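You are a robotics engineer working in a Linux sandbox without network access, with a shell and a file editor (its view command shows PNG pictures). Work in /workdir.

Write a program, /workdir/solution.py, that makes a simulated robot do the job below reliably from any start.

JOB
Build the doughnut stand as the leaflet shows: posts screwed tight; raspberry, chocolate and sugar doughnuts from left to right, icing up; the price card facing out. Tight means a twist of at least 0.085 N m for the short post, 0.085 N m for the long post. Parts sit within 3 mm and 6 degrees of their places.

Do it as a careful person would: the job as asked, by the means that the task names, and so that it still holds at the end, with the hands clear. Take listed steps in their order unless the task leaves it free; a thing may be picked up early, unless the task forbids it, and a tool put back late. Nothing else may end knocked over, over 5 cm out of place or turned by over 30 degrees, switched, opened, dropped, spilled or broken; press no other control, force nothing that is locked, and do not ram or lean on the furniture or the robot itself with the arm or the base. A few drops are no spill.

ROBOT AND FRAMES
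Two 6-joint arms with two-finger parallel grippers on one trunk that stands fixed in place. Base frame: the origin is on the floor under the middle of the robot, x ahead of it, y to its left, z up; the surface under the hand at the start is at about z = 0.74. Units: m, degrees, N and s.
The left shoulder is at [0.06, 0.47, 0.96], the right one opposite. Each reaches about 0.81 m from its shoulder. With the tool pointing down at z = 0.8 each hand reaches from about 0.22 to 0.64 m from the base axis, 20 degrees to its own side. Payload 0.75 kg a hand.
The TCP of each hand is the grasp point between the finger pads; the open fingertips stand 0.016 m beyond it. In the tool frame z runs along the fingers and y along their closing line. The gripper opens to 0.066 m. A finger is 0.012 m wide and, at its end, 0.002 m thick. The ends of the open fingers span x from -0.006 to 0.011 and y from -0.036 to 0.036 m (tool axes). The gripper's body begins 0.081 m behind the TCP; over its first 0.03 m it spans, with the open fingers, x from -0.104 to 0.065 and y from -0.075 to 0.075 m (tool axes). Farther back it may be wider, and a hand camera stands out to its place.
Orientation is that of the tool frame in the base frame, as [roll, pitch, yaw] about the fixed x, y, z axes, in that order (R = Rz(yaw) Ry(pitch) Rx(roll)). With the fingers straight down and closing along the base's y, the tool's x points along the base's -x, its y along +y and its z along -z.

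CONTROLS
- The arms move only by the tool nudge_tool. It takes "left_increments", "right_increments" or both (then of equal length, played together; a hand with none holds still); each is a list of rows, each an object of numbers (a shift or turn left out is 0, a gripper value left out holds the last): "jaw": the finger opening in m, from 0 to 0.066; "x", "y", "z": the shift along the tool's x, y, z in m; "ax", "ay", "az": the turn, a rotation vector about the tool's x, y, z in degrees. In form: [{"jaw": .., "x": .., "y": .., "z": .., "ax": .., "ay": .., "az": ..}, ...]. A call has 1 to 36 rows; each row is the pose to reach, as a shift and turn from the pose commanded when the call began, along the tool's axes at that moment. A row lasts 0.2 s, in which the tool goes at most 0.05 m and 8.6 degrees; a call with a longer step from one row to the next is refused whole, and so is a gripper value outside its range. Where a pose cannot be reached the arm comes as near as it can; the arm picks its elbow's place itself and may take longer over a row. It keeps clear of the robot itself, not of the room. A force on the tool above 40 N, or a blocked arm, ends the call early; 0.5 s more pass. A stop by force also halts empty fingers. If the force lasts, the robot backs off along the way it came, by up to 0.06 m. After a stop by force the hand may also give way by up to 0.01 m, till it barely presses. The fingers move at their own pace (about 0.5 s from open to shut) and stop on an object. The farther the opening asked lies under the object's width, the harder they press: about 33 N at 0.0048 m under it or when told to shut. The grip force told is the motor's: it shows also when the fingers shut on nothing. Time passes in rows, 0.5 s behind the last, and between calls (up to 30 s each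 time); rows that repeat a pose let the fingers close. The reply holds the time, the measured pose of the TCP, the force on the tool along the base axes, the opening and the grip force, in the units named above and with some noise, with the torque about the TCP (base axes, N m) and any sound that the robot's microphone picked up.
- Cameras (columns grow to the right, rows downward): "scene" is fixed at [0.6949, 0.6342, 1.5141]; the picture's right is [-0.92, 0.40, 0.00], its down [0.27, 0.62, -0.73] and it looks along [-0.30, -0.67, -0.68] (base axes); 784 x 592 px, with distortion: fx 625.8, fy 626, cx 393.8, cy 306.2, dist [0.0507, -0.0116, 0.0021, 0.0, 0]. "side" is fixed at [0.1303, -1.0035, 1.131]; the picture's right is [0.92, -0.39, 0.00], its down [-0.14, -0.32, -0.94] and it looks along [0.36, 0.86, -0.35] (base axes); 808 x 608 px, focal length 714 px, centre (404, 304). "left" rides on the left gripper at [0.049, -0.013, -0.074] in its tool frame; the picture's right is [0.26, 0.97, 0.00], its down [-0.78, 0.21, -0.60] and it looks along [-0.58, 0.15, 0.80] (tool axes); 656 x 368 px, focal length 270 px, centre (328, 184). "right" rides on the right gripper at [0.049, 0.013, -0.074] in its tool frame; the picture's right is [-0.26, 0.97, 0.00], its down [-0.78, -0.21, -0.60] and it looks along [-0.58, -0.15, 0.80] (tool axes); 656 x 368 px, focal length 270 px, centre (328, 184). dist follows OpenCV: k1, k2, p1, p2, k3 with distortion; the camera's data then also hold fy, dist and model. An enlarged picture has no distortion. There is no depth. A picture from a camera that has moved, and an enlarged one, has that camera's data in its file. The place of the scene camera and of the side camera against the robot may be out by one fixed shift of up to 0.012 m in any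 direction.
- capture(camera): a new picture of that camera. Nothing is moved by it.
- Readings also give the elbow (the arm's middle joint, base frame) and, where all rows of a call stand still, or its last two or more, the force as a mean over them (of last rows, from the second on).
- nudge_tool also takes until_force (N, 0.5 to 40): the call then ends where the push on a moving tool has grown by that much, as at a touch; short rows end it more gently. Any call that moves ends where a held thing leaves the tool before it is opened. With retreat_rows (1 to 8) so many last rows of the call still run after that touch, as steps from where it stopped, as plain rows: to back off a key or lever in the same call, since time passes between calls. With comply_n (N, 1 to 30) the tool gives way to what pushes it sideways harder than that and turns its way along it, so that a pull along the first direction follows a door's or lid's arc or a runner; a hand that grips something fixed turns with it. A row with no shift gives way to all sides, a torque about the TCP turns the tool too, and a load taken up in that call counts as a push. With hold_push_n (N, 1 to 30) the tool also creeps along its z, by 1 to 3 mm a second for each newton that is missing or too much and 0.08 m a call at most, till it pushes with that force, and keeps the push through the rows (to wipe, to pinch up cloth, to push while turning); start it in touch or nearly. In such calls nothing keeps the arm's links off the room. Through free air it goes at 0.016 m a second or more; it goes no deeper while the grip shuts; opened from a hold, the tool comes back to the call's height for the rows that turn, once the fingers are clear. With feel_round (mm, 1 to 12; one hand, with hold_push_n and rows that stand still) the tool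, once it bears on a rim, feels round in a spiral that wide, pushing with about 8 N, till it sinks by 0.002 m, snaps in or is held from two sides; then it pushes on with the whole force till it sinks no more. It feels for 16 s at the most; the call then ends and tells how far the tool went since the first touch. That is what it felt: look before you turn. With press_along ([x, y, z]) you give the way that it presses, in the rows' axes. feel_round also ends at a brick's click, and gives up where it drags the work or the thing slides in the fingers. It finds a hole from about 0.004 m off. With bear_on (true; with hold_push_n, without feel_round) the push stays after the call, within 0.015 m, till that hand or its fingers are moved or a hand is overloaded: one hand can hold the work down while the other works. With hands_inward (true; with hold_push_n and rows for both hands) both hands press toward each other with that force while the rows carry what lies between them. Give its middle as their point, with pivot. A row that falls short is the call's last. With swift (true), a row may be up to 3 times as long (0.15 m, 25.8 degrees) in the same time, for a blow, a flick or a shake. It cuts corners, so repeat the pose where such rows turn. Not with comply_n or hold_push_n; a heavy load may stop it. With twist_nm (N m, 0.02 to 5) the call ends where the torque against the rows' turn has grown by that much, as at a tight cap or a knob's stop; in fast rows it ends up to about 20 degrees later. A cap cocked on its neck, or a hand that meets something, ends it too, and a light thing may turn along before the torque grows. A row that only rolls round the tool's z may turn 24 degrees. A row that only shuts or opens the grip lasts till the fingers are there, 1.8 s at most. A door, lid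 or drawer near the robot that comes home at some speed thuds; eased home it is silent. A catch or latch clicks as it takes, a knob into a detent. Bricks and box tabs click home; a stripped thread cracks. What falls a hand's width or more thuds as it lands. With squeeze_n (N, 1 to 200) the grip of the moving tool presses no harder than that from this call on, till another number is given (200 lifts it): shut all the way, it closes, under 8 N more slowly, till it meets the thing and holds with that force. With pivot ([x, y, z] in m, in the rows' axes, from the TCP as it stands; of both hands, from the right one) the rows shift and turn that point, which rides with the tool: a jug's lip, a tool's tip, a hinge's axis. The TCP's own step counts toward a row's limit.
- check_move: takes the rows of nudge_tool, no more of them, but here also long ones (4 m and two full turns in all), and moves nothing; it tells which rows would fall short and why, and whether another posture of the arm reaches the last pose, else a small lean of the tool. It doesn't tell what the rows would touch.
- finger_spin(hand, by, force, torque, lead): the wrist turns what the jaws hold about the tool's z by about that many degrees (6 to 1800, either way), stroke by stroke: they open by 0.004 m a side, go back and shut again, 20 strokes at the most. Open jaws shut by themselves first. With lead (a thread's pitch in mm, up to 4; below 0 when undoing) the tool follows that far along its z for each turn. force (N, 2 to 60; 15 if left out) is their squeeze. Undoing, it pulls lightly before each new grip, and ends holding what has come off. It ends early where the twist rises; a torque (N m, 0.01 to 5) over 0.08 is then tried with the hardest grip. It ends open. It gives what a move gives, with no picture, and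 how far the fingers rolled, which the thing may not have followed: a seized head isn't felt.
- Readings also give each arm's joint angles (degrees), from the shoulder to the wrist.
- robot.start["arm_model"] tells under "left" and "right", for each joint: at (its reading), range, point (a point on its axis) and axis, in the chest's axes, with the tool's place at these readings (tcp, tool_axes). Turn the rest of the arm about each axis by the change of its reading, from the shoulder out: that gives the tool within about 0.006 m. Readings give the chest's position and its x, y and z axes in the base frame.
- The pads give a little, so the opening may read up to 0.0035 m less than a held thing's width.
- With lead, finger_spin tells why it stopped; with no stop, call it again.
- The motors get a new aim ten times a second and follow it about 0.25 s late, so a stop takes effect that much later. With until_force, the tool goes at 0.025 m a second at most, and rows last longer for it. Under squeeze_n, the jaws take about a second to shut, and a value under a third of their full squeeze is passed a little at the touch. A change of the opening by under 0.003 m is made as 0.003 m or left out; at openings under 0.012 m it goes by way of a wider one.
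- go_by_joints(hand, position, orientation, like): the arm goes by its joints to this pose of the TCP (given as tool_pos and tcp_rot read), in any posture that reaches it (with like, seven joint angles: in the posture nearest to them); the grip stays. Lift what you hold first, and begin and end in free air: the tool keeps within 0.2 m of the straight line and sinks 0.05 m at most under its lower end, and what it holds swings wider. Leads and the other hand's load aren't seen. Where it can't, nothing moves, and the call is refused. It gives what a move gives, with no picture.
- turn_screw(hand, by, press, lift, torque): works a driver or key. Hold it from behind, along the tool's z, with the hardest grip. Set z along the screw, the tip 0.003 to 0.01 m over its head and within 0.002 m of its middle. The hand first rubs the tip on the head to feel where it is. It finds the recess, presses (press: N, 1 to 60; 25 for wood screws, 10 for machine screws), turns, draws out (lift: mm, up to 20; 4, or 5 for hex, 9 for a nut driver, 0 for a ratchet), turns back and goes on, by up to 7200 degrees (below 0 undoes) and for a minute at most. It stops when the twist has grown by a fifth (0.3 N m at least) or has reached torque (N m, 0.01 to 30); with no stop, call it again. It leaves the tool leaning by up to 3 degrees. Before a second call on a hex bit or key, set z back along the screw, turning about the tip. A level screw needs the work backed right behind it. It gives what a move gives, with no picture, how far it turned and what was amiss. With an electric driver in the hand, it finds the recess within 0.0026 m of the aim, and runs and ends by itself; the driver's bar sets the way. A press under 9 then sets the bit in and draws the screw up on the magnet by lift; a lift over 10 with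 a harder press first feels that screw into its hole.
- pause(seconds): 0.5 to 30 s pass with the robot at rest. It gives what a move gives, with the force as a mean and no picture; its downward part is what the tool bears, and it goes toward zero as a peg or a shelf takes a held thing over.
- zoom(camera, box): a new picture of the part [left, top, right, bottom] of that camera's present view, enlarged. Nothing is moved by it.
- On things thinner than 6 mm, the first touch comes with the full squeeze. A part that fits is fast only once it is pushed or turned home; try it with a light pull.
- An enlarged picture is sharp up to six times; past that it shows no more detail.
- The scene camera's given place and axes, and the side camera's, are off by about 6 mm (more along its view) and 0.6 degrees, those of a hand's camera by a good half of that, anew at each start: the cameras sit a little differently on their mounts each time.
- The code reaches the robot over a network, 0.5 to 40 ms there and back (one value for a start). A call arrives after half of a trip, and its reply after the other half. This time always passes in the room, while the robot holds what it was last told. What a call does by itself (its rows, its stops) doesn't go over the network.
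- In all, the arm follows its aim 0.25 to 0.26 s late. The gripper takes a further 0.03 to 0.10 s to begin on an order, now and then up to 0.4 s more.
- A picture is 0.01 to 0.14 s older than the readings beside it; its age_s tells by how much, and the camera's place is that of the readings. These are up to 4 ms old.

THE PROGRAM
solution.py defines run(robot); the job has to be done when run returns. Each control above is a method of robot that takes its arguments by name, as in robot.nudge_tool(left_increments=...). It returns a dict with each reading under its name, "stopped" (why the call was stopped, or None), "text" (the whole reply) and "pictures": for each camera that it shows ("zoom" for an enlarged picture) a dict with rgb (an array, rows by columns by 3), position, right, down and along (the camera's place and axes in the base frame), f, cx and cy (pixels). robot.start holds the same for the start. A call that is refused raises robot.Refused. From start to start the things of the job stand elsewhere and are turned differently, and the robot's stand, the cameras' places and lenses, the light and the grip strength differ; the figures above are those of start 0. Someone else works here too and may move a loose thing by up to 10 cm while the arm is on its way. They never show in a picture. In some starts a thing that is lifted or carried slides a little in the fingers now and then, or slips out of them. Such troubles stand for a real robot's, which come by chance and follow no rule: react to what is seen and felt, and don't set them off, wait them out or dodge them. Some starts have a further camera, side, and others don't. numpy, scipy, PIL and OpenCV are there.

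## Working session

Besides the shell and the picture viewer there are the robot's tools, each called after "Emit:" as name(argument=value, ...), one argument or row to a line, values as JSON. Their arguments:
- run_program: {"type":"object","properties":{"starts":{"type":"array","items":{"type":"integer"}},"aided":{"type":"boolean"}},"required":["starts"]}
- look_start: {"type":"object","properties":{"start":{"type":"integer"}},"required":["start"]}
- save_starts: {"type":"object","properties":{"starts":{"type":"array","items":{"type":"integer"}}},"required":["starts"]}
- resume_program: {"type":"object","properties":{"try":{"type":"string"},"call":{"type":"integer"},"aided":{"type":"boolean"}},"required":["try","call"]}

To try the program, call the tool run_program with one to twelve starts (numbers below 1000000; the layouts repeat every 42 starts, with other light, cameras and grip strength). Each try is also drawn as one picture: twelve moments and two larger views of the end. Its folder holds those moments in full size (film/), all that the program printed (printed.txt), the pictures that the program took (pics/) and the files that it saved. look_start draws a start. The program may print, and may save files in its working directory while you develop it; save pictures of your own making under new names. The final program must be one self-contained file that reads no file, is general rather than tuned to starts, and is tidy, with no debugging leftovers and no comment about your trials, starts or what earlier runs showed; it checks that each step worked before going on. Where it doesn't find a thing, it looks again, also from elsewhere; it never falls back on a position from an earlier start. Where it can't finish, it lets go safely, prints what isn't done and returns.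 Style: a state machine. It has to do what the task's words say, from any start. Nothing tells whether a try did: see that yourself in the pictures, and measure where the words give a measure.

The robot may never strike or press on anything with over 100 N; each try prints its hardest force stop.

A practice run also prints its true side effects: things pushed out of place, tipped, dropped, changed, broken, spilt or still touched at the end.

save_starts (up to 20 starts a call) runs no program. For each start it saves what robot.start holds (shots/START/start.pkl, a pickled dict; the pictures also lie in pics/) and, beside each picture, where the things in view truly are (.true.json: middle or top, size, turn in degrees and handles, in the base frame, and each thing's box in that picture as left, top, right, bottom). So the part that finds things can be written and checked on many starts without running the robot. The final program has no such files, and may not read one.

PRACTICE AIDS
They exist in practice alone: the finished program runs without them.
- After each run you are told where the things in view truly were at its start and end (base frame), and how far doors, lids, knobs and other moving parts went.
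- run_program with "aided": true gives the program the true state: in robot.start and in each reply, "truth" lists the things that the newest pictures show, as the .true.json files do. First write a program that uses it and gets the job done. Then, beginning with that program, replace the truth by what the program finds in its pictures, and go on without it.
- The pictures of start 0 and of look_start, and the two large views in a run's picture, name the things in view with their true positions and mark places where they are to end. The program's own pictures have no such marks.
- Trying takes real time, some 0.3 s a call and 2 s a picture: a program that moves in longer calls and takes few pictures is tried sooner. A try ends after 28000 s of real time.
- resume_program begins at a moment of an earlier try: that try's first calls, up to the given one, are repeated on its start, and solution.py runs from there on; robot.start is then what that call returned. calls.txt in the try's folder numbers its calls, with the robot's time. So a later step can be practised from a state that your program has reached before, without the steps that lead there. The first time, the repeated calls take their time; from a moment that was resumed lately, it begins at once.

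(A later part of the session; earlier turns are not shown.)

```bash
cd /workdir && cat src/65_plan.py src/80_machine.py
```

```text
# ---------------------------------------------------------------- planning: how to take a part and how to put it
APPROACH, UPRIGHT_REACH = 0.065, 0.567
TILTS = (0, 10, 20, 30, 38, 45, 50)
SLAB_SPOTS = block((-0.12, -0.03, 0.0), (0.12, 0.05, 0.0), 0.03)


def awkwardness(arm, tools, opening, obstacles):
    """What it costs to pass through these tool poses; infinite if it cannot be done."""
    joints = [arm.joints_for(tool) for tool in tools]
    if any(q is None for q in joints):
        return np.inf
    spare = np.minimum(joints - JOINT_LOW - (0, 0, 6, 0, 0, 0), JOINT_HIGH - joints).min()
    if spare < 1.5:
        return np.inf
    points = hand_points(opening)
    room = clearance(np.array([apply(tool, points) for tool in tools]), obstacles).min()
    if room < 0.003:
        return np.inf
    return (4 * ramp(room, 0.016, 0.003) ** 2 + 2 * ramp(spare, 16.0, 2.0)
            + abs(joints[0][3]) / 60 + abs(joints[0][5]) / 150)


def cheapest(options):
    """Of (cost, choice) pairs the one that costs least; (inf, None) if none can be done."""
    return min((option for option in options if option[0] < np.inf), key=lambda option: option[0],
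               default=(np.inf, None))


def plan_pick(arm, bench, thing, tilt, azimuths=range(0, 360, 10)):
    """The cost and the tool rotation of the best grip on a part with this tilt."""
    obstacles = bench.obstacles(but=thing, under=thing.place)

    def option(azimuth):
        grip = thing.grip_pose(tool_rotation(azimuth, tilt))
        tools = [grip @ pose((0.0, 0.0, -back)) for back in (0.0, 0.02, APPROACH)] + [shifted(grip, 0.04 * UP)]
        return awkwardness(arm, tools, thing.open_jaw, obstacles), grip[:3, :3]

    return cheapest(map(option, azimuths))


def unseen_marble(arm, tool, stand):
    """The share of the marble that the hand's camera misses from this tool pose."""
    local = apply(inverse(tool @ arm.mount()), stand.place(SLAB_SPOTS))
    return np.mean(np.any(np.abs(local[:, :2]) * HAND_FOCAL > local[:, 2:] * HAND_PICTURE / 2, axis=1))


def plan_put(arm, bench, thing, held, target, hover, on_stand=True):
    """The cost and the tool pose of the best way to lower a held part on to the target from hover above it.

    A doughnut may be let go a little above its place, where the hand would meet the post's top.
    """
    obstacles = bench.obstacles(but=thing, under=target[:3, 3])

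    def option(spin):
        tool = target @ pose(rotation=rot_z(spin)) @ inverse(held)
        above = shifted(tool, hover * UP)
        unseen = unseen_marble(arm, above, bench.stand) if on_stand else 0.0
        for drop in (0.0, 0.006, 0.012, 0.018) if on_stand and thing.kind in FLAVOURS else (0.0,):
            low = shifted(tool, drop * UP)
            tools = [low, shifted(low, 0.02 * UP), shifted(low, 0.05 * UP), above, low @ pose((0.0, 0.0, -0.04))]
            cost = awkwardness(arm, tools, thing.release_jaw, obstacles)
            yield cost + drop / 0.006 + 3 * unseen, low
            if cost < 2.0:
                return

    spins = (0,) if thing.kind == "card" else range(0, 360, 10)
    return cheapest(choice for spin in spins for choice in option(spin))


def plan_fitting(arm, bench, thing, target, hover):
    """The cost and the tool rotation of a grip with which a part can go straight to its place on the stand."""
    def option(tilt, **azimuths):
        cost, rotation = plan_pick(arm, bench, thing, tilt, **azimuths)
        if rotation is not None:
            held = inverse(thing.grip_pose(rotation)) @ thing.pose
            cost += abs(tilt) / 12 + plan_put(arm, bench, thing, held, target, hover)[0]
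        return cost, rotation

    if thing.kind == "card":
        yaw = heading(thing.pose[:3, 0])
        return cheapest(option(tilt, azimuths=[yaw + turn]) for tilt in (0, -12, 12, 24) for turn in (0, 180))
    limit = 10 if thing.kind == "disc" else 30 if thing.is_round else 45
    return cheapest(option(tilt) for tilt in TILTS if tilt <= limit)


def best_fitting(arm, bench, thing, target, hover):
    """What fitting a round part would cost if it lay handy for this arm."""
    return min(tilt / 12 + plan_put(arm, bench, thing, inverse(thing.grip_pose(tool_rotation(0, tilt))) @ thing.pose,
                                    target, hover)[0] for tilt in TILTS[:3])


def plan_ferry(arms, bench, thing, receiver, keep_off=()):
    """How to move a disc or a doughnut to a free spot that suits the receiving arm: arm, tool rotation and spot."""
    others = [part for part in bench.obstacles(but=thing) if part is not bench.tray] + list(keep_off)
    gap = np.min([footprint_gap(MAP, part) for part in others], axis=0)
    reach = flat_distance(MAP, receiver.shoulder)
    free = (gap > 0.042) & (bench.margins > 0.05) & (np.abs(footprint_gap(MAP, bench.tray)) > 0.04)
    if not keep_off:
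        free &= reach < max(flat_distance(thing.place, receiver.shoulder) - 0.04, 0.55)
    free &= flat_distance(MAP, thing.place) > 0.03
    strain = 25 * np.maximum(reach - 0.56, 0.0) + 4 * ramp(gap, 0.09, 0.042) ** 2 + 2 * flat_distance(MAP, thing.place)

    def option(arm, tilt):
        cost, rotation = plan_pick(arm, bench, thing, tilt)
        strains = np.where(free & (flat_distance(MAP, arm.shoulder) < 0.575 + 0.2 * np.sin(np.radians(tilt))), strain, np.inf)
        for _ in range(4):
            place, least = peak_of(-strains)
            if rotation is None or least == -np.inf:
                break
            spot, held = pose(np.r_[place, bench.floor_at(place)]), inverse(thing.grip_pose(rotation)) @ thing.pose
            put = plan_put(arm, bench, thing, held, spot, 0.04, on_stand=False)[0]
            if put < np.inf:
                return cost + put - least + tilt / 20, (arm, rotation, spot)
            strains[flat_distance(MAP, place) < 0.03] = np.inf
        return np.inf, None

    return cheapest(option(arm, tilt) for arm in arms for tilt in TILTS)


# ---------------------------------------------------------------- planning: how to drag the base into reach
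# Places on the table and the slab's turn are complex numbers here.
DRAG_STEP, DRAG_RADIUS = 0.01, 0.11     # the radius sets how readily the slab turns when it is pulled
DRAG_GRIPS = [(turn, tilt) for tilt in (0, 20, 35) for turn in (90, -90, 60, -60, 120, -120)]
SLAB_RIM = np.array([x + 1j * y for x, y, _ in block(-SLAB / 2, SLAB / 2, 0.03)
                     if np.isclose(abs(x), SLAB[0] / 2) or np.isclose(abs(y), SLAB[1] / 2)])
SLAB_RIM = np.unique(SLAB_RIM)


def planar(points):
    return np.asarray(points)[..., 0] + 1j * np.asarray(points)[..., 1]


def out_of_reach(centre, turn, leaflet):
    """By how much the slab lies too far off, or too near the leaflet, to be worked on.

    One of the hands has to stand upright over each stud, and the left one has to bring the posts and the card.
    """
    places = centre[..., None] + turn[..., None] * planar(np.vstack([STUDS, SLOT]))
    left, right = (np.abs(places - planar(SHOULDERS[hand])) for hand in ("left", "right"))
    ahead = ((planar(leaflet[:3, 3]) - places) / planar(leaflet[:3, 0])).real
    return np.max([np.minimum(left, right) - UPRIGHT_REACH, left - (0.65, 0.65, 0.65, 0.575), 0.08 - ahead], axis=(0, -1))


def dragged(centre, turn, stud, way, steps=20):
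    """The slab's centres and turns, a step apart, while a stud is pulled the given way."""
    centres, turns = [], []
    for _ in range(steps):
        lever = turn * stud
        turn = turn * np.exp(1j * (np.conj(lever) * way).imag * DRAG_STEP / (DRAG_RADIUS ** 2 + np.abs(lever) ** 2))
        centre = centre + lever + way * DRAG_STEP - turn * stud
        centres.append(centre)
        turns.append(turn)
    return np.stack(centres, -1), np.stack(turns, -1)


def drag_grip(arms, bench, stud, shift):
    """The arm and the tool pose with which a stud is best pulled; it closes along the way, or nearly so."""
    obstacles = bench.obstacles(under=bench.stand.place(STUDS[stud] + STUD_HEIGHT * UP))

    def option(arm, turn, tilt):
        rotation = tool_rotation(heading(shift) + turn, tilt)
        tips = bench.stand.place(STUDS[stud]) + (0.003 + 0.0055 * np.sin(np.radians(tilt))) * UP
        grip = pose(tips + 0.005 * UP - rotation @ (FINGERTIP - 0.005 * UP), rotation)
        tools = [shifted(grip, part * shift + rise * UP) for part in (0.0, 0.5, 1.0) for rise in (0.0, 0.05)]
        return awkwardness(arm, tools, 0.03, obstacles) + tilt / 15 + abs(abs(turn) - 90) / 20, (arm, grip)

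    return cheapest(option(arm, *grip) for arm in arms for grip in DRAG_GRIPS)[1]


class DragSearch:
    """Seeks up to four drags that bring the base into reach, keeping a margin to all that has to stay put."""

    def __init__(self, arms, bench, margin, overhang):
        self.arms, self.bench, self.margin = arms, bench, margin
        self.start = planar(bench.stand.pose[:3, 3]), planar(bench.stand.pose[:3, 0])
        self.gaps = np.min([footprint_gap(MAP, part) for part in bench.fixtures()] + [bench.margins + margin + overhang], axis=0)
        self.things = [thing for thing in bench.things if thing.is_round]
        self.places = planar(np.reshape([thing.place for thing in self.things], (-1, 3)))
        self.studs, self.ways = np.broadcast_arrays(planar(STUDS)[:, None], np.exp(1j * np.radians(np.arange(0, 360, 15))))
        x, y, yaw = np.mgrid[-35:36, -35:36, -36:37]
        centres, turns = self.start[0] + 0.01 * (x + 1j * y), self.start[1] * np.exp(1j * np.radians(5 * yaw))
        self.to_go = 0.01 * ndimage.distance_transform_edt(~(self.arrived(centres, turns) & (self.room(centres, turns) >= margin)))

    def arrived(self, centres, turns):
        return out_of_reach(centres, turns, self.bench.leaflet) < -0.008

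    def room(self, centres, turns):
        rim = centres[..., None] + turns[..., None] * SLAB_RIM
        return at_place(self.gaps, np.stack([rim.real, rim.imag], -1)).min(-1)

    def nearness(self, centres, turns):
        local = (self.places - centres[..., None]) / turns[..., None]
        return np.hypot(np.maximum(np.abs(local.real) - SLAB[0] / 2, 0), np.maximum(np.abs(local.imag) - SLAB[1] / 2, 0))

    def cell(self, centre, turn):
        shift = (centre - self.start[0]) / 0.01
        return tuple(np.clip(np.rint([shift.real + 35, shift.imag + 35, np.angle(turn / self.start[1], deg=True) / 5 + 36]),
                             0, np.array(self.to_go.shape) - 1).astype(int))

    def grippable(self, starts, ends):
        """Whether one arm with one grip reaches both ends of a pull."""
        can = np.zeros(ends.shape, bool)
        for arm in self.arms:
            for turn, tilt in DRAG_GRIPS:
                wrist = planar(arm.shoulder) + HAND_LENGTH * np.sin(np.radians(tilt)) * self.ways * np.exp(1j * np.radians(turn))
                can |= (np.abs(starts - wrist) < 0.575)[..., None] & (np.abs(ends - wrist[..., None]) < 0.575)
        return can

    def expand(self, cost, centre, turn, swept, route):
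        """All that one more drag leads to, each with whether it is in reach."""
        centres, turns = dragged(centre, turn, self.studs, self.ways)
        here = np.array([centre]), np.array([turn])
        free = self.room(centres, turns) >= min(self.margin, self.room(*here)[0] - 0.001)
        free = np.logical_and.accumulate(free, axis=-1) & self.grippable(centre + turn * self.studs, centres + turns * self.studs[..., None])
        free[..., 0] = False
        met = self.nearness(centres, turns) < np.minimum(RING_RADIUS + 0.014, self.nearness(*here)[0] - 0.002)
        met = np.logical_or.accumulate(met, axis=-2)
        costs = cost + 1 + 8 * DRAG_STEP * np.arange(centres.shape[-1]) + 1.2 * (met & ~swept).sum(-1)
        arrived = self.arrived(centres, turns)
        for index in map(tuple, np.argwhere(free)):
            run = np.s_[index[0], index[1], :index[2] + 1]
            leg = (index[0], self.ways[index[:2]], centres[run], turns[run], met[index])
            yield arrived[index], (costs[index], centres[index], turns[index], swept | met[index], route + [leg])

    def routes(self):
        """Routes into reach, the cheapest first. A leg is a stud, a way, the slab's poses and the parts it meets."""
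        frontier, plans, visited = [(0.0, *self.start, np.zeros(len(self.things), bool), [])], [], set()
        for _ in range(4):
            reached = [entry for node in frontier for entry in self.expand(*node)]
            plans += [node for arrived, node in reached if arrived]
            bound, frontier = min((node[0] for node in plans), default=np.inf), []
            underway = [(self.cell(*node[1:3]), node) for arrived, node in reached if not arrived and node[0] + 1 < bound]
            for cell, node in sorted(underway, key=lambda entry: entry[1][0] + 45 * self.to_go[entry[0]]):
                if len(frontier) < 60 and tuple(np.array(cell) // 2) not in visited:
                    visited.add(tuple(np.array(cell) // 2))
                    frontier.append(node)
        return [node[-1] for node in sorted(plans, key=lambda node: node[0])]


def plan_drag(arms, bench):
    """The next drag: the arm, its grip, the shift, the loose parts in its way, and the lane of the whole route."""
    for margin, overhang in ((0.016, -0.008), (0.008, 0.01), (0.003, 0.04)):
        search = DragSearch(arms, bench, margin, overhang)
        for route in search.routes()[:200]:
            stud, way, centres, _, met = route[0]
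            shift = DRAG_STEP * len(centres) / np.ceil(len(centres) / 10) * np.array([way.real, way.imag, 0.0])
            grip = drag_grip(arms, bench, stud, shift)
            if grip is not None:
                lane = [prism((centre.real, centre.imag), MARBLE, SLAB[:2] / 2, yaw=np.angle(turn, deg=True))
                        for leg in route for centre, turn in zip(leg[2][::-2], leg[3][::-2])]
                return *grip, shift, [search.things[k] for k in np.flatnonzero(met)], lane
    raise Setback("there is no way to drag the base into reach")


# ---------------------------------------------------------------- the state machine
class State(Enum):
    SURVEY = auto()
    PLACE_BASE = auto()
    DISCS = auto()
    POSTS = auto()
    DOUGHNUTS = auto()
    CARD = auto()
    INSPECT = auto()
    RECOVER = auto()
    DONE = auto()


MOST_STEPS, MOST_SETBACKS = 150, 3
SURVEY_SHIFTS = ((0.0, 0.0), (0.04, 0.05), (-0.04, -0.05), (0.04, -0.05), (-0.04, 0.05))


class Job:
    """Each state does one step of the leaflet and gives the state that follows."""

    def __init__(self, robot):
        self.robot, self.fitter = robot, Fitter(robot)
        self.bench, self.stand = self.fitter.bench, self.fitter.stand
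        self.surveys = 0
        self.states = {State.SURVEY: self.survey, State.PLACE_BASE: self.place_base, State.DISCS: self.discs,
                       State.POSTS: self.posts, State.DOUGHNUTS: self.doughnuts, State.CARD: self.card,
                       State.INSPECT: self.inspect, State.RECOVER: self.recover}

    def work(self):
        state, setbacks = State.SURVEY, 0
        for _ in range(MOST_STEPS):
            try:
                state = self.states[state]()
            except (Setback, self.robot.Refused) as setback:
                print(f"Setback in {state.name}: {setback}")
                state, setbacks = State.RECOVER, setbacks + 1
            if state is State.DONE or setbacks > MOST_SETBACKS:
                break
        self.finish()

    def next_step(self):
        built = self.bench.built
        if not any(built) and out_of_reach(planar(self.stand.pose[:3, 3]), planar(self.stand.pose[:3, 0]), self.bench.leaflet) > 0:
            return State.PLACE_BASE
        if not all(built):
            return State.DISCS
        if not all(self.bench.twists):
            return State.POSTS
        if any(self.bench.rings_wanted(stud) for stud in range(3)):
            return State.DOUGHNUTS
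        return State.INSPECT if self.bench.card_in_slot else State.CARD

    def fetch(self, kind, local, hover):
        """Works towards having a part in the hand that can fit it; tells whether that is now so."""
        fitter, bench = self.fitter, self.bench
        if fitter.thing is not None:
            return True
        things, target = bench.loose(kind), self.stand.pose @ pose(local)
        if not things:
            raise Setback(f"no {kind} is in sight")
        cost, choice = cheapest((cost, (arm, thing, rotation)) for arm in fitter.arms for thing in things
                                for cost, rotation in [plan_fitting(arm, bench, thing, target, hover)])
        receiver = fitter.nearest_arm(target[:3, 3])
        if things[0].is_round and cost > best_fitting(receiver, bench, things[0], target, hover) + 4.0:
            ferry = cheapest((cost, (thing, *plan)) for thing in things if choice is None or thing.moves < 1
                             for cost, plan in [plan_ferry(fitter.arms, bench, thing, receiver)] if plan)[1]
            if ferry is not None and (choice is None or choice[1].moves < 1):
                fitter.ferry(*ferry)
                return False
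        if choice is None:
            raise Setback(f"no {kind} can be brought to the stand")
        return fitter.pick(*choice)

    def survey(self):
        self.surveys += 1
        self.fitter.survey(SURVEY_SHIFTS[(self.surveys - 1) % len(SURVEY_SHIFTS)])
        return self.next_step()

    def place_base(self):
        arm, grip, shift, in_the_way, lane = plan_drag(self.fitter.arms, self.bench)
        if not in_the_way:
            self.fitter.drag(arm, grip, shift)
            return self.next_step()
        thing = in_the_way[0]
        plan = plan_ferry(self.fitter.arms, self.bench, thing, self.fitter.nearest_arm(lane[-1]), lane)[1]
        if plan is None:
            raise Setback(f"a {thing.kind} cannot be taken out of the base's way")
        self.fitter.ferry(thing, *plan)
        return self.next_step()

    def discs(self):
        stud = self.bench.built.index([])
        if self.fetch("disc", STUDS[stud], STUD_HEIGHT + 0.02):
            self.fitter.fit_disc(stud)
        return self.next_step()

    def posts(self):
        stud = next(stud for stud in (1, 0, 2) if not self.bench.twists[stud])
        if len(self.bench.built[stud]) > 1:
            self.fitter.tighten(stud)
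        elif self.fetch(POSTS[stud], STUDS[stud] + THREAD_START * UP, 0.024):
            self.fitter.stand_post(stud)
        return self.next_step()

    def doughnuts(self):
        stud = next(stud for stud in range(3) if self.bench.rings_wanted(stud))
        local, over = self.fitter.ring_seat(stud)
        if self.fetch(FLAVOURS[stud], local, over + 0.015):
            self.fitter.thread_ring(stud)
        return self.next_step()

    def card(self):
        if self.fetch("card", SLOT + SLOT_FLOOR * UP, 0.028):
            self.fitter.insert_card()
        return self.next_step()

    def inspect(self):
        fitter = self.fitter
        fitter.use(fitter.arms[0])
        for turn in (0, 60, -60):
            fitter.look_at(self.stand.place((0.0, 0.0, 0.04)), 0.28, turn=turn, least_tilt=20)
        return State.DONE

    def recover(self):
        fitter, arm = self.fitter, self.fitter.arm
        arm.take_reading(self.robot.pause(seconds=1.0))
        if fitter.thing is not None and fitter.is_gripping(fitter.thing):
            fitter.back_off(UP)
            fitter.find_base(self.stand.pose)
            return self.next_step()
        fitter.hold(None, None)
        arm.grip(max(arm.jaw, arm.opening + 0.012 if arm.opening < 0.05 else WIDE_OPEN))
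        fitter.back_off(-arm.tool[:3, 2])
        return State.SURVEY

    def finish(self):
        for arm in self.fitter.arms:
            self.fitter.park(arm)


def run(robot):
    Job(robot).work()
```

```bash
cd /workdir && cat src/70_skills.py; cat dev/hook.py; cat dev/build.py
```

```text
# ---------------------------------------------------------------- looking, taking and putting
HOVER = 0.035
PECKS = 0.001 * np.array([0.0, 1.4, -1.4, 0.0, 2.8, -2.8, 0.7, -0.7, 4.2, -4.2])
THREAD_START = DISC_HEIGHT + 0.004      # a post's foot over the marble when its thread begins to bite
THREAD_TURNS, THREAD_PITCH = 4.0, 0.001
TIGHT, POST_SQUEEZE = 0.085, 30         # N m, N
PROOF_TWISTS = 10 * (TIGHT,) + 3 * (0.07,) + 3 * (0.055,)   # a weak grip slips before the wrist feels the whole twist


class Fitter:
    """The two arms at the bench, and the moves that the job is made of."""

    def __init__(self, robot):
        self.arms = [Arm(robot, "left"), Arm(robot, "right")]
        self.bench = Bench(self.arms)
        self.stand = self.bench.stand
        self.arm = self.arms[0]     # the arm at work; the other one is parked
        self.thing = None           # the part in its hand
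        self.held = None            # that part's pose in the tool frame

    # ---- getting about
    def nearest_arm(self, place):
        return min(self.arms, key=lambda arm: flat_distance(arm.shoulder, place))

    def park(self, arm):
        place = np.r_[arm.shoulder[:2] + (0.20, -0.10 * arm.side), 1.05]
        goal = arm.joints_for(pose(place, tool_rotation(-20 * arm.side)))
        if np.abs(goal - arm.q).max() > 6:
            travel(arm, goal, self.bench.obstacles() + [BLANKET], 0.22)

    def use(self, arm):
        for other in self.arms:
            if other is not arm:
                self.park(other)
        self.arm = arm

    def go(self, tool):
        travel(self.arm, self.arm.joints_for(tool), self.bench.obstacles())

    def back_off(self, way):
        """Draws the hand back the given way, as far as the arm can."""
        for distance in (0.04, 0.02, 0.01):
            path = self.arm.line_path(self.arm.tool, shifted(self.arm.tool, distance * way), 0.03)
            if path is not None:
                return self.arm.follow(path, learn=False)

    def look_at(self, target, distance, cover=(), **how):
        """A list with the view of the target from this far off, or an empty one if the arm cannot get there."""
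        obstacles = self.bench.obstacles() + list(cover)
        goal = viewpoint(self.arm, np.asarray(target), distance, obstacles, **how)
        if goal is None:
            return []
        travel(self.arm, goal, obstacles)
        return [self.arm.look()]

    # ---- finding things
    def survey(self, shift):
        """Looks the whole table over with both hands, calibrating them the first time."""
        views = []
        for arm in self.arms:
            self.use(arm)
            for x, y in SURVEY_SPOTS:
                views += self.look_at((x + shift[0], -arm.side * y + shift[1], TABLE), 0.38, [BLANKET])
            if arm not in self.stand.tips:
                views += self.calibrate(views)
        atlas = Atlas(views)
        if self.bench.holder is not None:
            self.find_base(self.stand.pose, atlas)
        self.bench.read(atlas)

    def calibrate(self, views):
        first = self.stand.pose is None
        guess, score = spot_slab(Atlas(views)) if first else (self.stand.pose, 1.0)
        if score < 0.3:
            raise Setback("the base is not in sight")
        obstacles, views = self.bench.obstacles(), []
        for q in calibration_poses(self.arm, guess, obstacles, 8):
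            travel(self.arm, q, obstacles)
            views.append(self.arm.look())
        self.stand.calibrate_on(views, guess, moved=first)
        return views

    def find_base(self, guess, atlas=None):
        """Measures the base's pose anew, from several sides if need be."""
        if atlas is not None:
            spotted, score = spot_slab(atlas)
            guess = spotted if score > 0.3 else guess
        for distance, turn in ((0.28, 0), (0.34, 70), (0.34, -70), (0.40, 0)):
            for view in self.look_at(guess[:3, 3], distance, [BLANKET], turn=turn):
                found = self.stand.locate(view, guess)
                if found is not None:
                    self.stand.pose = levelled(found, MARBLE)
                    return
        raise Setback("the base is not in sight")

    def measure(self, thing, views, rough):
        """Fits a part to the views; gives how far from its last known place it lies."""
        if thing.is_round:
            spread, keep = (0.01, 0.01, 0.0015, 1.0, 1.0, 0.01), None
        elif thing.kind == "card":
            spread, keep = (0.01, 0.01, 0.001, 3.0, 0.5, 6.0), lambda points: points[:, 2] > 0.014
        else:
            spread, keep = (0.006, 0.006, 0.0015, 2.0, 2.0, 0.01), lambda points: points[:, 2] > 0.03
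        found, support = thing.fit(views, thing.pose, spread, (0.012, 0.005, 0.002, 0.0015)[0 if rough else 1:], keep=keep)
        if support < 0.45:
            raise Setback(f"a {thing.kind} is not where it was")
        moved, thing.pose = flat_distance(found[:3, 3], thing.place), found
        return moved

    def measure_held(self, view):
        """Looks how the part lies in the fingers; gives by how much (degrees) it has swung there."""
        found, support = self.thing.fit_held(view, self.held)
        if support < 0.5:
            return 0.0
        swing = lean(found[:3, 2] @ self.held[:3, :3])
        self.hold(self.thing, found)
        return swing

    # ---- taking and letting go
    def hold(self, thing, held):
        self.thing, self.held = thing, held
        self.arm.load = None if thing is None else apply(held, thing.hull_points())

    def is_gripping(self, thing):
        return thing.grip_range[0] < self.arm.opening < thing.grip_range[1]

    def pick(self, arm, thing, rotation):
        """Takes a part and lifts it; False if it lay elsewhere than thought, so that the grip needs a new plan."""
        self.use(arm)
        arm.jaw, views, known = thing.open_jaw, [], thing.pose
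        if not thing.is_round:
            facing = heading(thing.pose[:3, 1]) if thing.kind == "card" else arm.bearing(thing.place)
            for aside in (0, 50) if thing.kind == "card" else (50,):
                views += self.look_at(apply(thing.pose, 0.7 * thing.height * UP), 0.17, least_tilt=10,
                                      turn=wrap(arm.bearing(thing.place) - facing + aside))
        self.go(thing.grip_pose(rotation) @ pose((0.0, 0.0, -APPROACH)))
        views.append(arm.look())
        if self.measure(thing, views, rough=True) > 0.008:
            return False
        if thing.kind == "card":
            rotation = rot_z(heading(thing.pose[:3, 0]) - heading(known[:3, 0])) @ rotation
        arm.line(thing.grip_pose(rotation) @ pose((0.0, 0.0, -0.028)))
        self.measure(thing, views[:-1] + [arm.look()], rough=False)
        grip = thing.grip_pose(rotation)
        arm.line(grip @ pose((0.0, 0.0, -0.008)), 0.03)
        arm.line(grip, 0.01)
        arm.settle(grip, level=0.001, tries=3)
        arm.grip(0.0, thing.squeeze, rows=9 if thing.kind in FLAVOURS else 5)
        if not self.is_gripping(thing):
            raise Setback(f"the fingers missed the {thing.kind}")
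        held = inverse(arm.tool) @ thing.pose
        held[1, 3] = 0.0
        self.hold(thing, held)
        self.bench.take(thing)
        arm.line(shifted(arm.tool, (0.025 if thing.is_round else 0.038) * UP), 0.03)
        self.check_hold()
        self.measure_held(arm.look())
        return True

    def check_hold(self):
        if not self.is_gripping(self.thing):
            raise Setback(f"the {self.thing.kind} slipped out of the fingers")

    def let_go(self):
        """Opens the fingers and draws the hand back."""
        self.arm.grip(self.thing.release_jaw, self.thing.squeeze, rows=4)
        self.hold(None, None)
        self.arm.line(self.arm.tool @ pose((0.0, 0.0, -0.035)))

    def lower(self, entry, depth, point=None, give=0.0033):
        """Lowers the hand from above the entry pose till it is depth under it or held up; gives how far under it got."""
        arm, point = self.arm, self.held[:3, 3] if point is None else point
        arm.line(shifted(entry, 0.008 * UP), 0.03)
        arm.line(shifted(entry, 0.002 * UP), 0.01)
        arm.settle(shifted(entry, 0.002 * UP), point, level=0.0005)
        return self.press(entry, 0.0005, depth, point, 0.0015, give)

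    def press(self, entry, start, depth, point, step, give=0.0033):
        for aim in np.r_[np.arange(start, depth, step), depth]:
            self.arm.line(shifted(entry, -aim * UP), 0.012, learn=False)
            sunk = apply(entry, point)[2] - apply(self.arm.tool, point)[2]
            if aim - sunk > give:
                break
        self.check_hold()
        return sunk

    def play(self, tool, point):
        """How far a point of the held part follows when the hand is moved to and fro along its closing line."""
        places = []
        for side in (1, -1, 0):
            self.arm.line(tool @ pose((0.0, 0.003 * side, 0.0)), 0.012, learn=False)
            places.append(apply(self.arm.tool, point))
        return abs((places[0] - places[1]) @ tool[:3, 1])

    # ---- moving things on the table
    def set_down(self, spot):
        cost, tool = plan_put(self.arm, self.bench, self.thing, self.held, spot, HOVER, on_stand=False)
        if tool is None:
            raise Setback(f"there is no room to set the {self.thing.kind} down")
        self.go(shifted(tool, HOVER * UP))
        self.check_hold()
        self.arm.line(shifted(tool, 0.008 * UP), 0.03)
        self.press(tool, -0.003, 0.0, self.held[:3, 3], 0.003)
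        self.thing.pose = levelled(self.arm.tool @ self.held, spot[2, 3])
        self.bench.things.append(self.thing)
        self.let_go()

    def ferry(self, thing, arm, rotation, spot):
        """Moves a disc or a doughnut to a spot, having seen that the spot is bare."""
        self.use(arm)
        around = apply(spot, lathe([(radius, 0.005) for radius in (0.01, 0.02, 0.03)], 12))
        for view in self.look_at(spot[:3, 3], 0.25):
            if flat_distance(spot[:3, 3], thing.place) > 0.08 and view.sample(view.ground, view.project(around[None])).mean() < 0.6:
                raise Setback("a spot that seemed free is taken")
        if self.pick(arm, thing, rotation):
            thing.moves += 1
            self.set_down(spot)

    def drag(self, arm, grip, shift):
        """Pulls the base along the table by one of its studs."""
        self.use(arm)
        arm.jaw, before = 0.03, self.stand.pose
        self.go(shifted(grip, 0.05 * UP))
        grip = self.stand.track(arm.look()) @ inverse(before) @ grip
        arm.line(shifted(grip, 0.008 * UP), 0.03)
        arm.line(grip, 0.01)
        arm.settle(grip, tries=3)
        arm.grip(0.0, rows=5)
        lead, steps = 0.005 * shift / np.linalg.norm(shift), int(np.ceil(np.linalg.norm(shift) / DRAG_STEP))
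        for part in np.r_[np.arange(1, steps + 1) / steps, 1.0]:
            if arm.opening < 0.001:
                break
            goal = shifted(grip, part * shift)
            arm.line(shifted(goal, lead), 0.03, learn=False)
            lead = np.clip(lead + 0.6 * (goal[:3, 3] - arm.tool[:3, 3]), -0.018, 0.018)
        arm.grip(0.0, rows=2)
        made = arm.tool[:3, 3] - grip[:3, 3]
        arm.grip(0.03)
        arm.line(shifted(arm.tool, 0.04 * UP))
        stud = min(STUDS, key=lambda stud: flat_distance(apply(before, stud), grip[:3, 3]))
        centres, turns = dragged(planar(before[:3, 3]), planar(before[:3, 0]), planar(stud), planar(made) / DRAG_STEP / 20)
        self.stand.pose = pose((centres[-1].real, centres[-1].imag, MARBLE), rot_z(np.angle(turns[-1], deg=True)))
        self.find_base(self.stand.pose)

    # ---- fitting the parts
    def hover_over(self, local, hover):
        """Brings the held part over its place on the stand and looks; gives the part's pose there, as now seen."""
        for _ in range(3):
            cost, tool = plan_put(self.arm, self.bench, self.thing, self.held, self.stand.pose @ pose(local), hover)
            if tool is None:
                raise Setback(f"there is no room to fit the {self.thing.kind}")
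            seat = inverse(self.stand.pose) @ tool @ self.held
            self.go(shifted(tool, (hover + local[2] - seat[2, 3]) * UP))
            self.check_hold()
            view = self.arm.look()
            if self.measure_held(view) < 2.5:
                break
        return self.stand.track(view) @ seat

    def seek_stud(self, entry, depth, caught, give):
        """Lowers the held part on to a stud, wiping to and fro if it is held up; gives how far it sank."""
        point = self.held[:3, 3]
        sunk = self.lower(entry, depth, give=give)
        if sunk < caught:
            self.play(shifted(entry, -(sunk + 0.002) * UP), point)
            sunk = self.press(entry, sunk + 0.002, max(depth, sunk + 0.002), point, 0.0015, give)
        return sunk

    def fit_disc(self, stud):
        for peck in PECKS:
            seat = self.hover_over(STUDS[stud], STUD_HEIGHT + 0.02)
            entry = shifted(seat, STUD_HEIGHT * UP) @ inverse(self.held) @ pose((peck, 0.0, 0.0))
            if (self.seek_stud(entry, 0.0065, 0.004, 0.0033) > 0.004
                    and self.press(entry, 0.009, STUD_HEIGHT, self.held[:3, 3], 0.003) > 0.013):
                self.bench.built[stud].append("disc")
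                self.let_go()
                return
            self.arm.line(shifted(entry, 0.01 * UP), 0.02, learn=False)
        raise Setback("the disc does not go on to its stud")

    def stand_post(self, stud):
        """Sets a post on its stud, where the thread begins."""
        for peck in PECKS:
            seat = self.hover_over(STUDS[stud] + THREAD_START * UP, 0.024)
            entry = shifted(seat, (STUD_HEIGHT - THREAD_START) * UP) @ inverse(self.held)
            entry = shifted(entry, peck * np.cross(entry[:3, 1], UP))
            sunk = self.seek_stud(entry, 0.008, 0.003, 0.0026)
            if sunk > 0.0005 and self.play(shifted(entry, (0.0012 - sunk) * UP), self.held[:3, 3]) < 0.002:
                self.arm.line(shifted(entry, -(sunk + 0.001) * UP), 0.012, learn=False)
                self.bench.built[stud].append(self.thing.kind)
                self.let_go()
                return
            self.arm.line(shifted(entry, 0.01 * UP), 0.02, learn=False)
        raise Setback("the post does not go on to its stud")

    def take_post(self, place):
        """Opens the fingers, turns the wrist all the way back, and grips the post afresh."""
        arm = self.arm
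        arm.grip(0.03, rows=4)
        arm.settle(pose(place, tool_rotation(heading(-arm.tool[:3, 0]))), level=0.002, height=0.003, tries=2)
        arm.roll(-150 - arm.side * arm.q[5])
        grip = pose(place, tool_rotation(heading(-arm.tool[:3, 0])))
        arm.settle(grip, level=0.001, height=0.0015, tries=3)
        arm.grip(0.0, POST_SQUEEZE, rows=5)
        if not 0.011 < arm.opening < 0.016:
            raise Setback("the fingers missed the post on its stud")
        return grip

    def reach_for_post(self, stud):
        """Brings the open fingers round the top of a post that stands on its stud; gives the tool's place."""
        post = Thing(POSTS[stud], self.stand.pose @ pose(STUDS[stud] + THREAD_START * UP))
        self.use(self.nearest_arm(post.place))
        arm, obstacles = self.arm, self.bench.obstacles()
        arm.jaw = post.open_jaw
        grips = [post.grip_pose(tool_rotation(arm.bearing(post.place) + turn)) for turn in range(-140, 141, 20)]
        above = cheapest((awkwardness(arm, [tool], arm.jaw, obstacles) + 6 * unseen_marble(arm, tool, self.stand), tool)
                         for tool in (shifted(grip, 0.03 * UP) for grip in grips))[1]
        if above is None:
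            raise Setback("no hand can stand upright over the post")
        self.go(above)
        view = arm.look()
        post.pose = self.stand.track(view) @ pose(STUDS[stud] + THREAD_START * UP)
        place = post.grip_pose(above[:3, :3])[:3, 3] - 0.005 * UP
        self.measure(post, [view], rough=True)
        arm.line(pose(place, above[:3, :3]), 0.03)
        return place

    def tighten(self, stud):
        """Runs a post down its thread, twists it till the fingers slip, and measures the twist that it withstands."""
        place, bench = self.reach_for_post(stud), self.bench
        arm = self.arm
        while bench.turns[stud] < THREAD_TURNS:
            grip = self.take_post(place - bench.turns[stud] * THREAD_PITCH * UP)
            arm.line(shifted(grip, -0.001 * UP), 0.012, learn=False)
            for _ in range(4):
                arm.roll(75)
                bench.turns[stud] += 75 / 360
                if bench.turns[stud] > THREAD_TURNS or flat_distance(arm.tool[:3, 3], place) > 0.004:
                    break
        place = place - THREAD_TURNS * THREAD_PITCH * UP
        for twist in PROOF_TWISTS:
            self.take_post(place)
            if not arm.roll(50, pace=5, twist_nm=twist):
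                bench.twists[stud] = twist
                break
        for _ in range(3):
            self.take_post(place)
            arm.roll(35, pace=2.5)
        arm.grip(0.036, rows=4)
        arm.line(pose(place + 0.04 * UP, arm.tool[:3, :3]))
        if not bench.twists[stud]:
            raise Setback("the post does not come tight")

    def ring_seat(self, stud):
        """Where on the stand the next doughnut is to lie, and how far over that it clears the post."""
        height = self.bench.stack_top(stud) - MARBLE
        return STUDS[stud] + height * UP, DISC_HEIGHT + POST_LENGTHS[POSTS[stud]] - height

    def thread_ring(self, stud):
        local, over = self.ring_seat(stud)
        seat = self.hover_over(local, over + 0.015)
        tool = pose(seat[:3, 3] - self.arm.tool[:3, :3] @ self.held[:3, 3], self.arm.tool[:3, :3])
        entry = shifted(tool, (MARBLE + local[2] + over + 0.004 - seat[2, 3]) * UP)
        self.arm.line(entry, 0.02)
        self.arm.settle(entry, self.held[:3, 3], level=0.001, height=0.002, tries=3)
        self.arm.line(shifted(tool, 0.006 * UP), 0.035)
        self.arm.line(shifted(tool, 0.0015 * UP), 0.012, learn=False)
        self.check_hold()
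        self.bench.built[stud].append(self.thing.kind)
        self.let_go()
        self.arm.look()

    def insert_card(self):
        """Puts one corner into the slot first, slides it to the slot's end, and then lets the card down level."""
        arm, mouth = self.arm, BRASS[2] - SLOT_FLOOR
        for aside in 0.001 * np.array([0, 0, 0.8, -0.8, 1.6, -1.6, 0.4, -0.4, 2.4, -2.4]):
            seat = self.hover_over(SLOT + SLOT_FLOOR * UP, 0.028)
            end = np.sign((seat[:3, 3] - arm.shoulder) @ seat[:3, 0]) * -1
            corner = np.array([end * CARD[0] / 2, 0.0, 0.0])

            def tool(inward, height, slant):
                card = seat @ pose(corner + (-end * inward, aside, height), rot_y(end * slant)) @ pose(-corner)
                return card @ inverse(self.held)

            point, entry = apply(self.held, corner), tool(0.0025, mouth, 7.0)
            sunk = self.lower(entry, 0.005, point)
            if sunk > 0.0025:
                arm.line(tool(-0.0012, 0.002, 7.0), 0.01, learn=False)
                for slant in (4.0, 2.0, 0.0):
                    arm.line(tool(-0.0012, 0.002, slant), 0.01, learn=False)
                sunk = self.press(tool(0.0, mouth, 0.0), mouth - 0.001, mouth + 0.001, self.held[:3, 3], 0.002)
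                if sunk > mouth - 0.002 and self.play(tool(0.0, mouth - sunk + 0.001, 0.0), self.held[:3, 3]) < 0.004:
                    arm.line(tool(0.0, mouth - sunk - 0.0005, 0.0), 0.01, learn=False)
                    self.bench.card_in_slot = True
                    self.let_go()
                    return
            arm.line(shifted(arm.tool, 0.015 * UP), 0.02, learn=False)
        raise Setback("the card does not go into its slot")




# ================= dev hook
import pickle, time, traceback, sys
np.set_printoptions(precision=1, suppress=True, linewidth=250)
LOG, TAG, TRACE, NOW = [], [""], [], dict(t=0.0, n=0, truth=None)


class Logged:
    def __init__(self, robot):
        self._r, self.start, self.Refused = robot, robot.start, robot.Refused

    def __getattr__(self, name):
        def call(**kw):
            reply = getattr(self._r, name)(**kw)
            NOW["n"] += 1
            NOW["t"] = reply.get("t", NOW["t"])
            slim = {k: v for k, v in reply.items() if k not in ("pictures", "truth", "text")}
            if reply.get("truth"): NOW["truth"] = reply["truth"]
            if reply.get("sound"): say("SOUND", reply["sound"])
            if reply.get("stopped") and "torque grew" not in reply["stopped"]: say("STOP", reply["stopped"][:110])
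            LOG.append(dict(kind="call", n=NOW["n"], name=name, kw=kw, reply=slim, truth=reply.get("truth")))
            return reply
        return call


def nviews(): return sum(e["kind"] == "view" for e in LOG)
def say(*a): TRACE.append(f"{NOW['t']:.0f}s c{NOW['n']} v{nviews() - 1} " + " ".join(str(x) for x in a))
def mm(T): return to_twist(T) * [1e3, 1e3, 1e3, 1, 1, 1]
def note(**kw): LOG.append(dict(kind="note", view=nviews() - 1, **kw))
_view_init = View.__init__


def _logged_view(self, picture, arm=None):
    tint = arm.table_tint if arm else None
    _view_init(self, picture, arm)
    self.index = nviews()
    LOG.append(dict(kind="view", index=self.index, meta={k: v for k, v in picture.items() if k != "rgb"}, tag=TAG[0], tint=tint,
                    png=cv2.imencode(".png", self.rgb[..., ::-1])[1].tobytes(),
                    hand=arm and arm.hand, q=arm and arm.q.copy(), opening=arm and arm.opening, errors=arm and arm.errors.copy()))


View.__init__ = _logged_view


def wrap_call(owner, name, before=None, after=None, tag=False):
    if owner is not None and not hasattr(owner, name): return
    f = globals()[name] if owner is None else getattr(owner, name)
    def g(*a, **k):
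        old = TAG[0]
        if tag: TAG[0] = name
        try:
            if before: before(*a, **k)
            r = f(*a, **k)
            if after: after(r, *a, **k)
            return r
        finally: TAG[0] = old
    if owner is None: globals()[name] = g
    else: setattr(owner, name, g)


def _fit(r, t, views, guess, spread, reaches, **k):
    say("   fit", t.kind, "held" if k.get("frame") else "", mm(inverse(guess) @ r[0]), "s%.2f" % r[1])
    note(what="fit", thing=t.kind, views=[v.index for v in views], guess=guess, found=r[0], support=r[1], held=bool(k.get("frame")), tag=TAG[0], spread=spread, reaches=reaches)
def _veins(r, view, guess, *a, **k):
    if TAG[0] != "calibrate": say("   veins", r[1], mm(inverse(guess) @ r[0])[[0, 1, 2, 5]]); note(what="veins", guess=guess, found=r[0], n=r[1])
def _bench(r, b, atlas):
    say("bench", {k: len(b.loose(k)) for k in KINDS}, b.racked, "base", b.stand.pose[:2, 3] * 1e3, round(heading(b.stand.pose[:3, 0])))
    note(what="bench", views=[v.index for v in atlas.views], **state_of(b))
def state_of(b):
    d = {k: v for k, v in vars(b).items() if k not in ("stand", "things")}
    return pickle.loads(pickle.dumps(dict(d, pose=b.stand.pose, veins=b.stand.veins, things=[(t.kind, t.pose) for t in b.things])))
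wrap_call(Thing, "fit", after=_fit)
def _held(r, t, view, held):
    say("   held", t.kind, (r[0][:3, 3] - held[:3, 3]) * 1e3, mm(r[0] @ inverse(held))[3:], "s%.2f" % r[1])
    note(what="fit", thing=t.kind, views=[view.index], guess=held, found=r[0], support=r[1], held=True, tag=TAG[0])
wrap_call(Thing, "fit_held", after=_held)
wrap_call(None, "fit_veins", after=_veins)
wrap_call(Bench, "read", after=_bench)
wrap_call(Stand, "calibrate_on", after=lambda r, s, *a, **k: say("calibrated %.2f" % r, len(s.sightings)))
wrap_call(Fitter, "pick", tag=True, before=lambda f, a, t, r: say("pick", a.hand, t.kind, t.place * 1e3, "tilt %.0f az %.0f" % (lean(r[:, 2]), heading(-r[:, 0]))),
          after=lambda r, f, a, t, rot: say("   picked", r, a.opening, a.reply[a.hand + "_grip_force"]))
wrap_call(Fitter, "press", after=lambda r, f, e, s, d, p, *a, **k: say("   press %.1f of %.1f" % (r * 1e3, d * 1e3), (apply(f.arm.tool, p) - apply(e, p))[:2] * 1e3))
wrap_call(Fitter, "play", after=lambda r, *a: say("   play %.1f" % (r * 1e3)))
wrap_call(Arm, "roll", after=lambda r, a, d, pace=20, **k: d > 0 and d != 75 and say("   roll %.0f" % d, r, k, a.tool[:3, 3] * 1e3, a.reply[a.hand + "_grip_force"]))
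wrap_call(Fitter, "drag", tag=True, before=lambda f, a, g, s: say("drag", a.hand, s * 1e3, "tilt %.0f" % lean(g[:3, 2])), after=lambda r, f, *a: say("   base", f.stand.pose[:2, 3] * 1e3, round(heading(f.stand.pose[:3, 0]))))
wrap_call(Fitter, "set_down", tag=True, before=lambda f, s: say("set_down", s[:3, 3] * 1e3))
for _n in ("fit_disc", "stand_post", "tighten", "thread_ring", "insert_card", "survey", "calibrate", "find_base", "ferry", "right_post", "turn_over", "inspect"):
    wrap_call(Fitter, _n, tag=True, before=lambda f, *a, _n=_n, **k: say(_n, *[x for x in a if isinstance(x, int)]))
wrap_call(Job, "inspect", tag=True)
_print = print
def print(*a):
    _print(f"{NOW['t']:.0f}s", *a); say("PRINT", *a)
    if sys.exc_info()[2]: say("   at", " < ".join(f.name for f in traceback.extract_tb(sys.exc_info()[2])[::-1] if f.name not in ("g", "call")))


def dev_main(body):
    def run(robot):
        try:
            body(Logged(robot))
        except Exception:
            print(traceback.format_exc(limit=-3))
        _print("calls", NOW["n"], "t", NOW["t"], "views", nviews(), "cpu", round(time.process_time()))
        pickle.dump(LOG, open("log.pkl", "wb")); open("trace.txt", "w").write("\n".join(TRACE) + "\n")
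    return run


def snapshot(job):
    f = job.fitter
    d = state_of(job.bench); d["veins"] = None
    d["extra"] = [{k: v for k, v in vars(t).items() if k not in ("rate", "shape")} for t in job.bench.things]
    return dict(bench=d, arms=[{k: pickle.loads(pickle.dumps(getattr(a, k))) for k in ("errors", "lag_trim", "jaw", "table_tint", "command", "load")} for a in f.arms],
                arm=f.arms.index(f.arm), thing=f.thing and (f.thing.kind, f.thing.pose), held=f.held, call=NOW["n"] + NOW.get("base", 0))


def restore(robot, snap):
    robot.start = dict(robot.start, pictures={h: robot.capture(camera=h)["pictures"][h] for h in ("left", "right")})
    job = Job(robot); f, b = job.fitter, job.bench
    d = dict(snap["bench"])
    b.stand.pose, b.stand.veins = d.pop("pose"), d.pop("veins").astype(np.float32)
    b.things = [Thing(k, p) for k, p in d.pop("things")]
    for t, e in zip(b.things, d.pop("extra", [])): vars(t).update(e)
    vars(b).update(d)
    for a, s in zip(f.arms, snap["arms"]): vars(a).update(s); b.stand.tips[a] = None
    f.arm, f.thing, f.held = f.arms[snap["arm"]], snap["thing"] and Thing(*snap["thing"]), snap["held"]
    NOW["base"] = snap["call"]; job.surveys = 1
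    note(what="bench", views=[], **state_of(b))
    return job


wrap_call(Job, "next_step", after=lambda r, j: (note(what="snap", state=r.name, **snapshot(j)), say("== call", NOW["n"] + NOW.get("base", 0), r.name)))


def full(robot):
    if "SNAP" in globals():
        job = restore(robot, SNAP); survey = job.states[State.SURVEY]
        def once():
            job.states[State.SURVEY] = survey
            return job.next_step()
        job.states[State.SURVEY] = once
    else:
        job = Job(robot)
    try: job.work()
    finally: note(what="end", **state_of(job.bench))


run = dev_main(full)
import sys;sys.path.insert(0,'/workdir/dev')
from common import source
s=source()
if len(sys.argv)>1:
    s+=open('/workdir/dev/hook.py').read()+''.join(open(f'/workdir/dev/{a}.py').read() for a in sys.argv[1:])
else: s=s.rstrip()+'\n'
compile(s,'solution.py','exec');open('/workdir/solution.py','w').write(s);print(len(s.splitlines()),'lines')
```

```bash
cd /workdir && python3 dev/build.py none
```

```text
2192 lines
```

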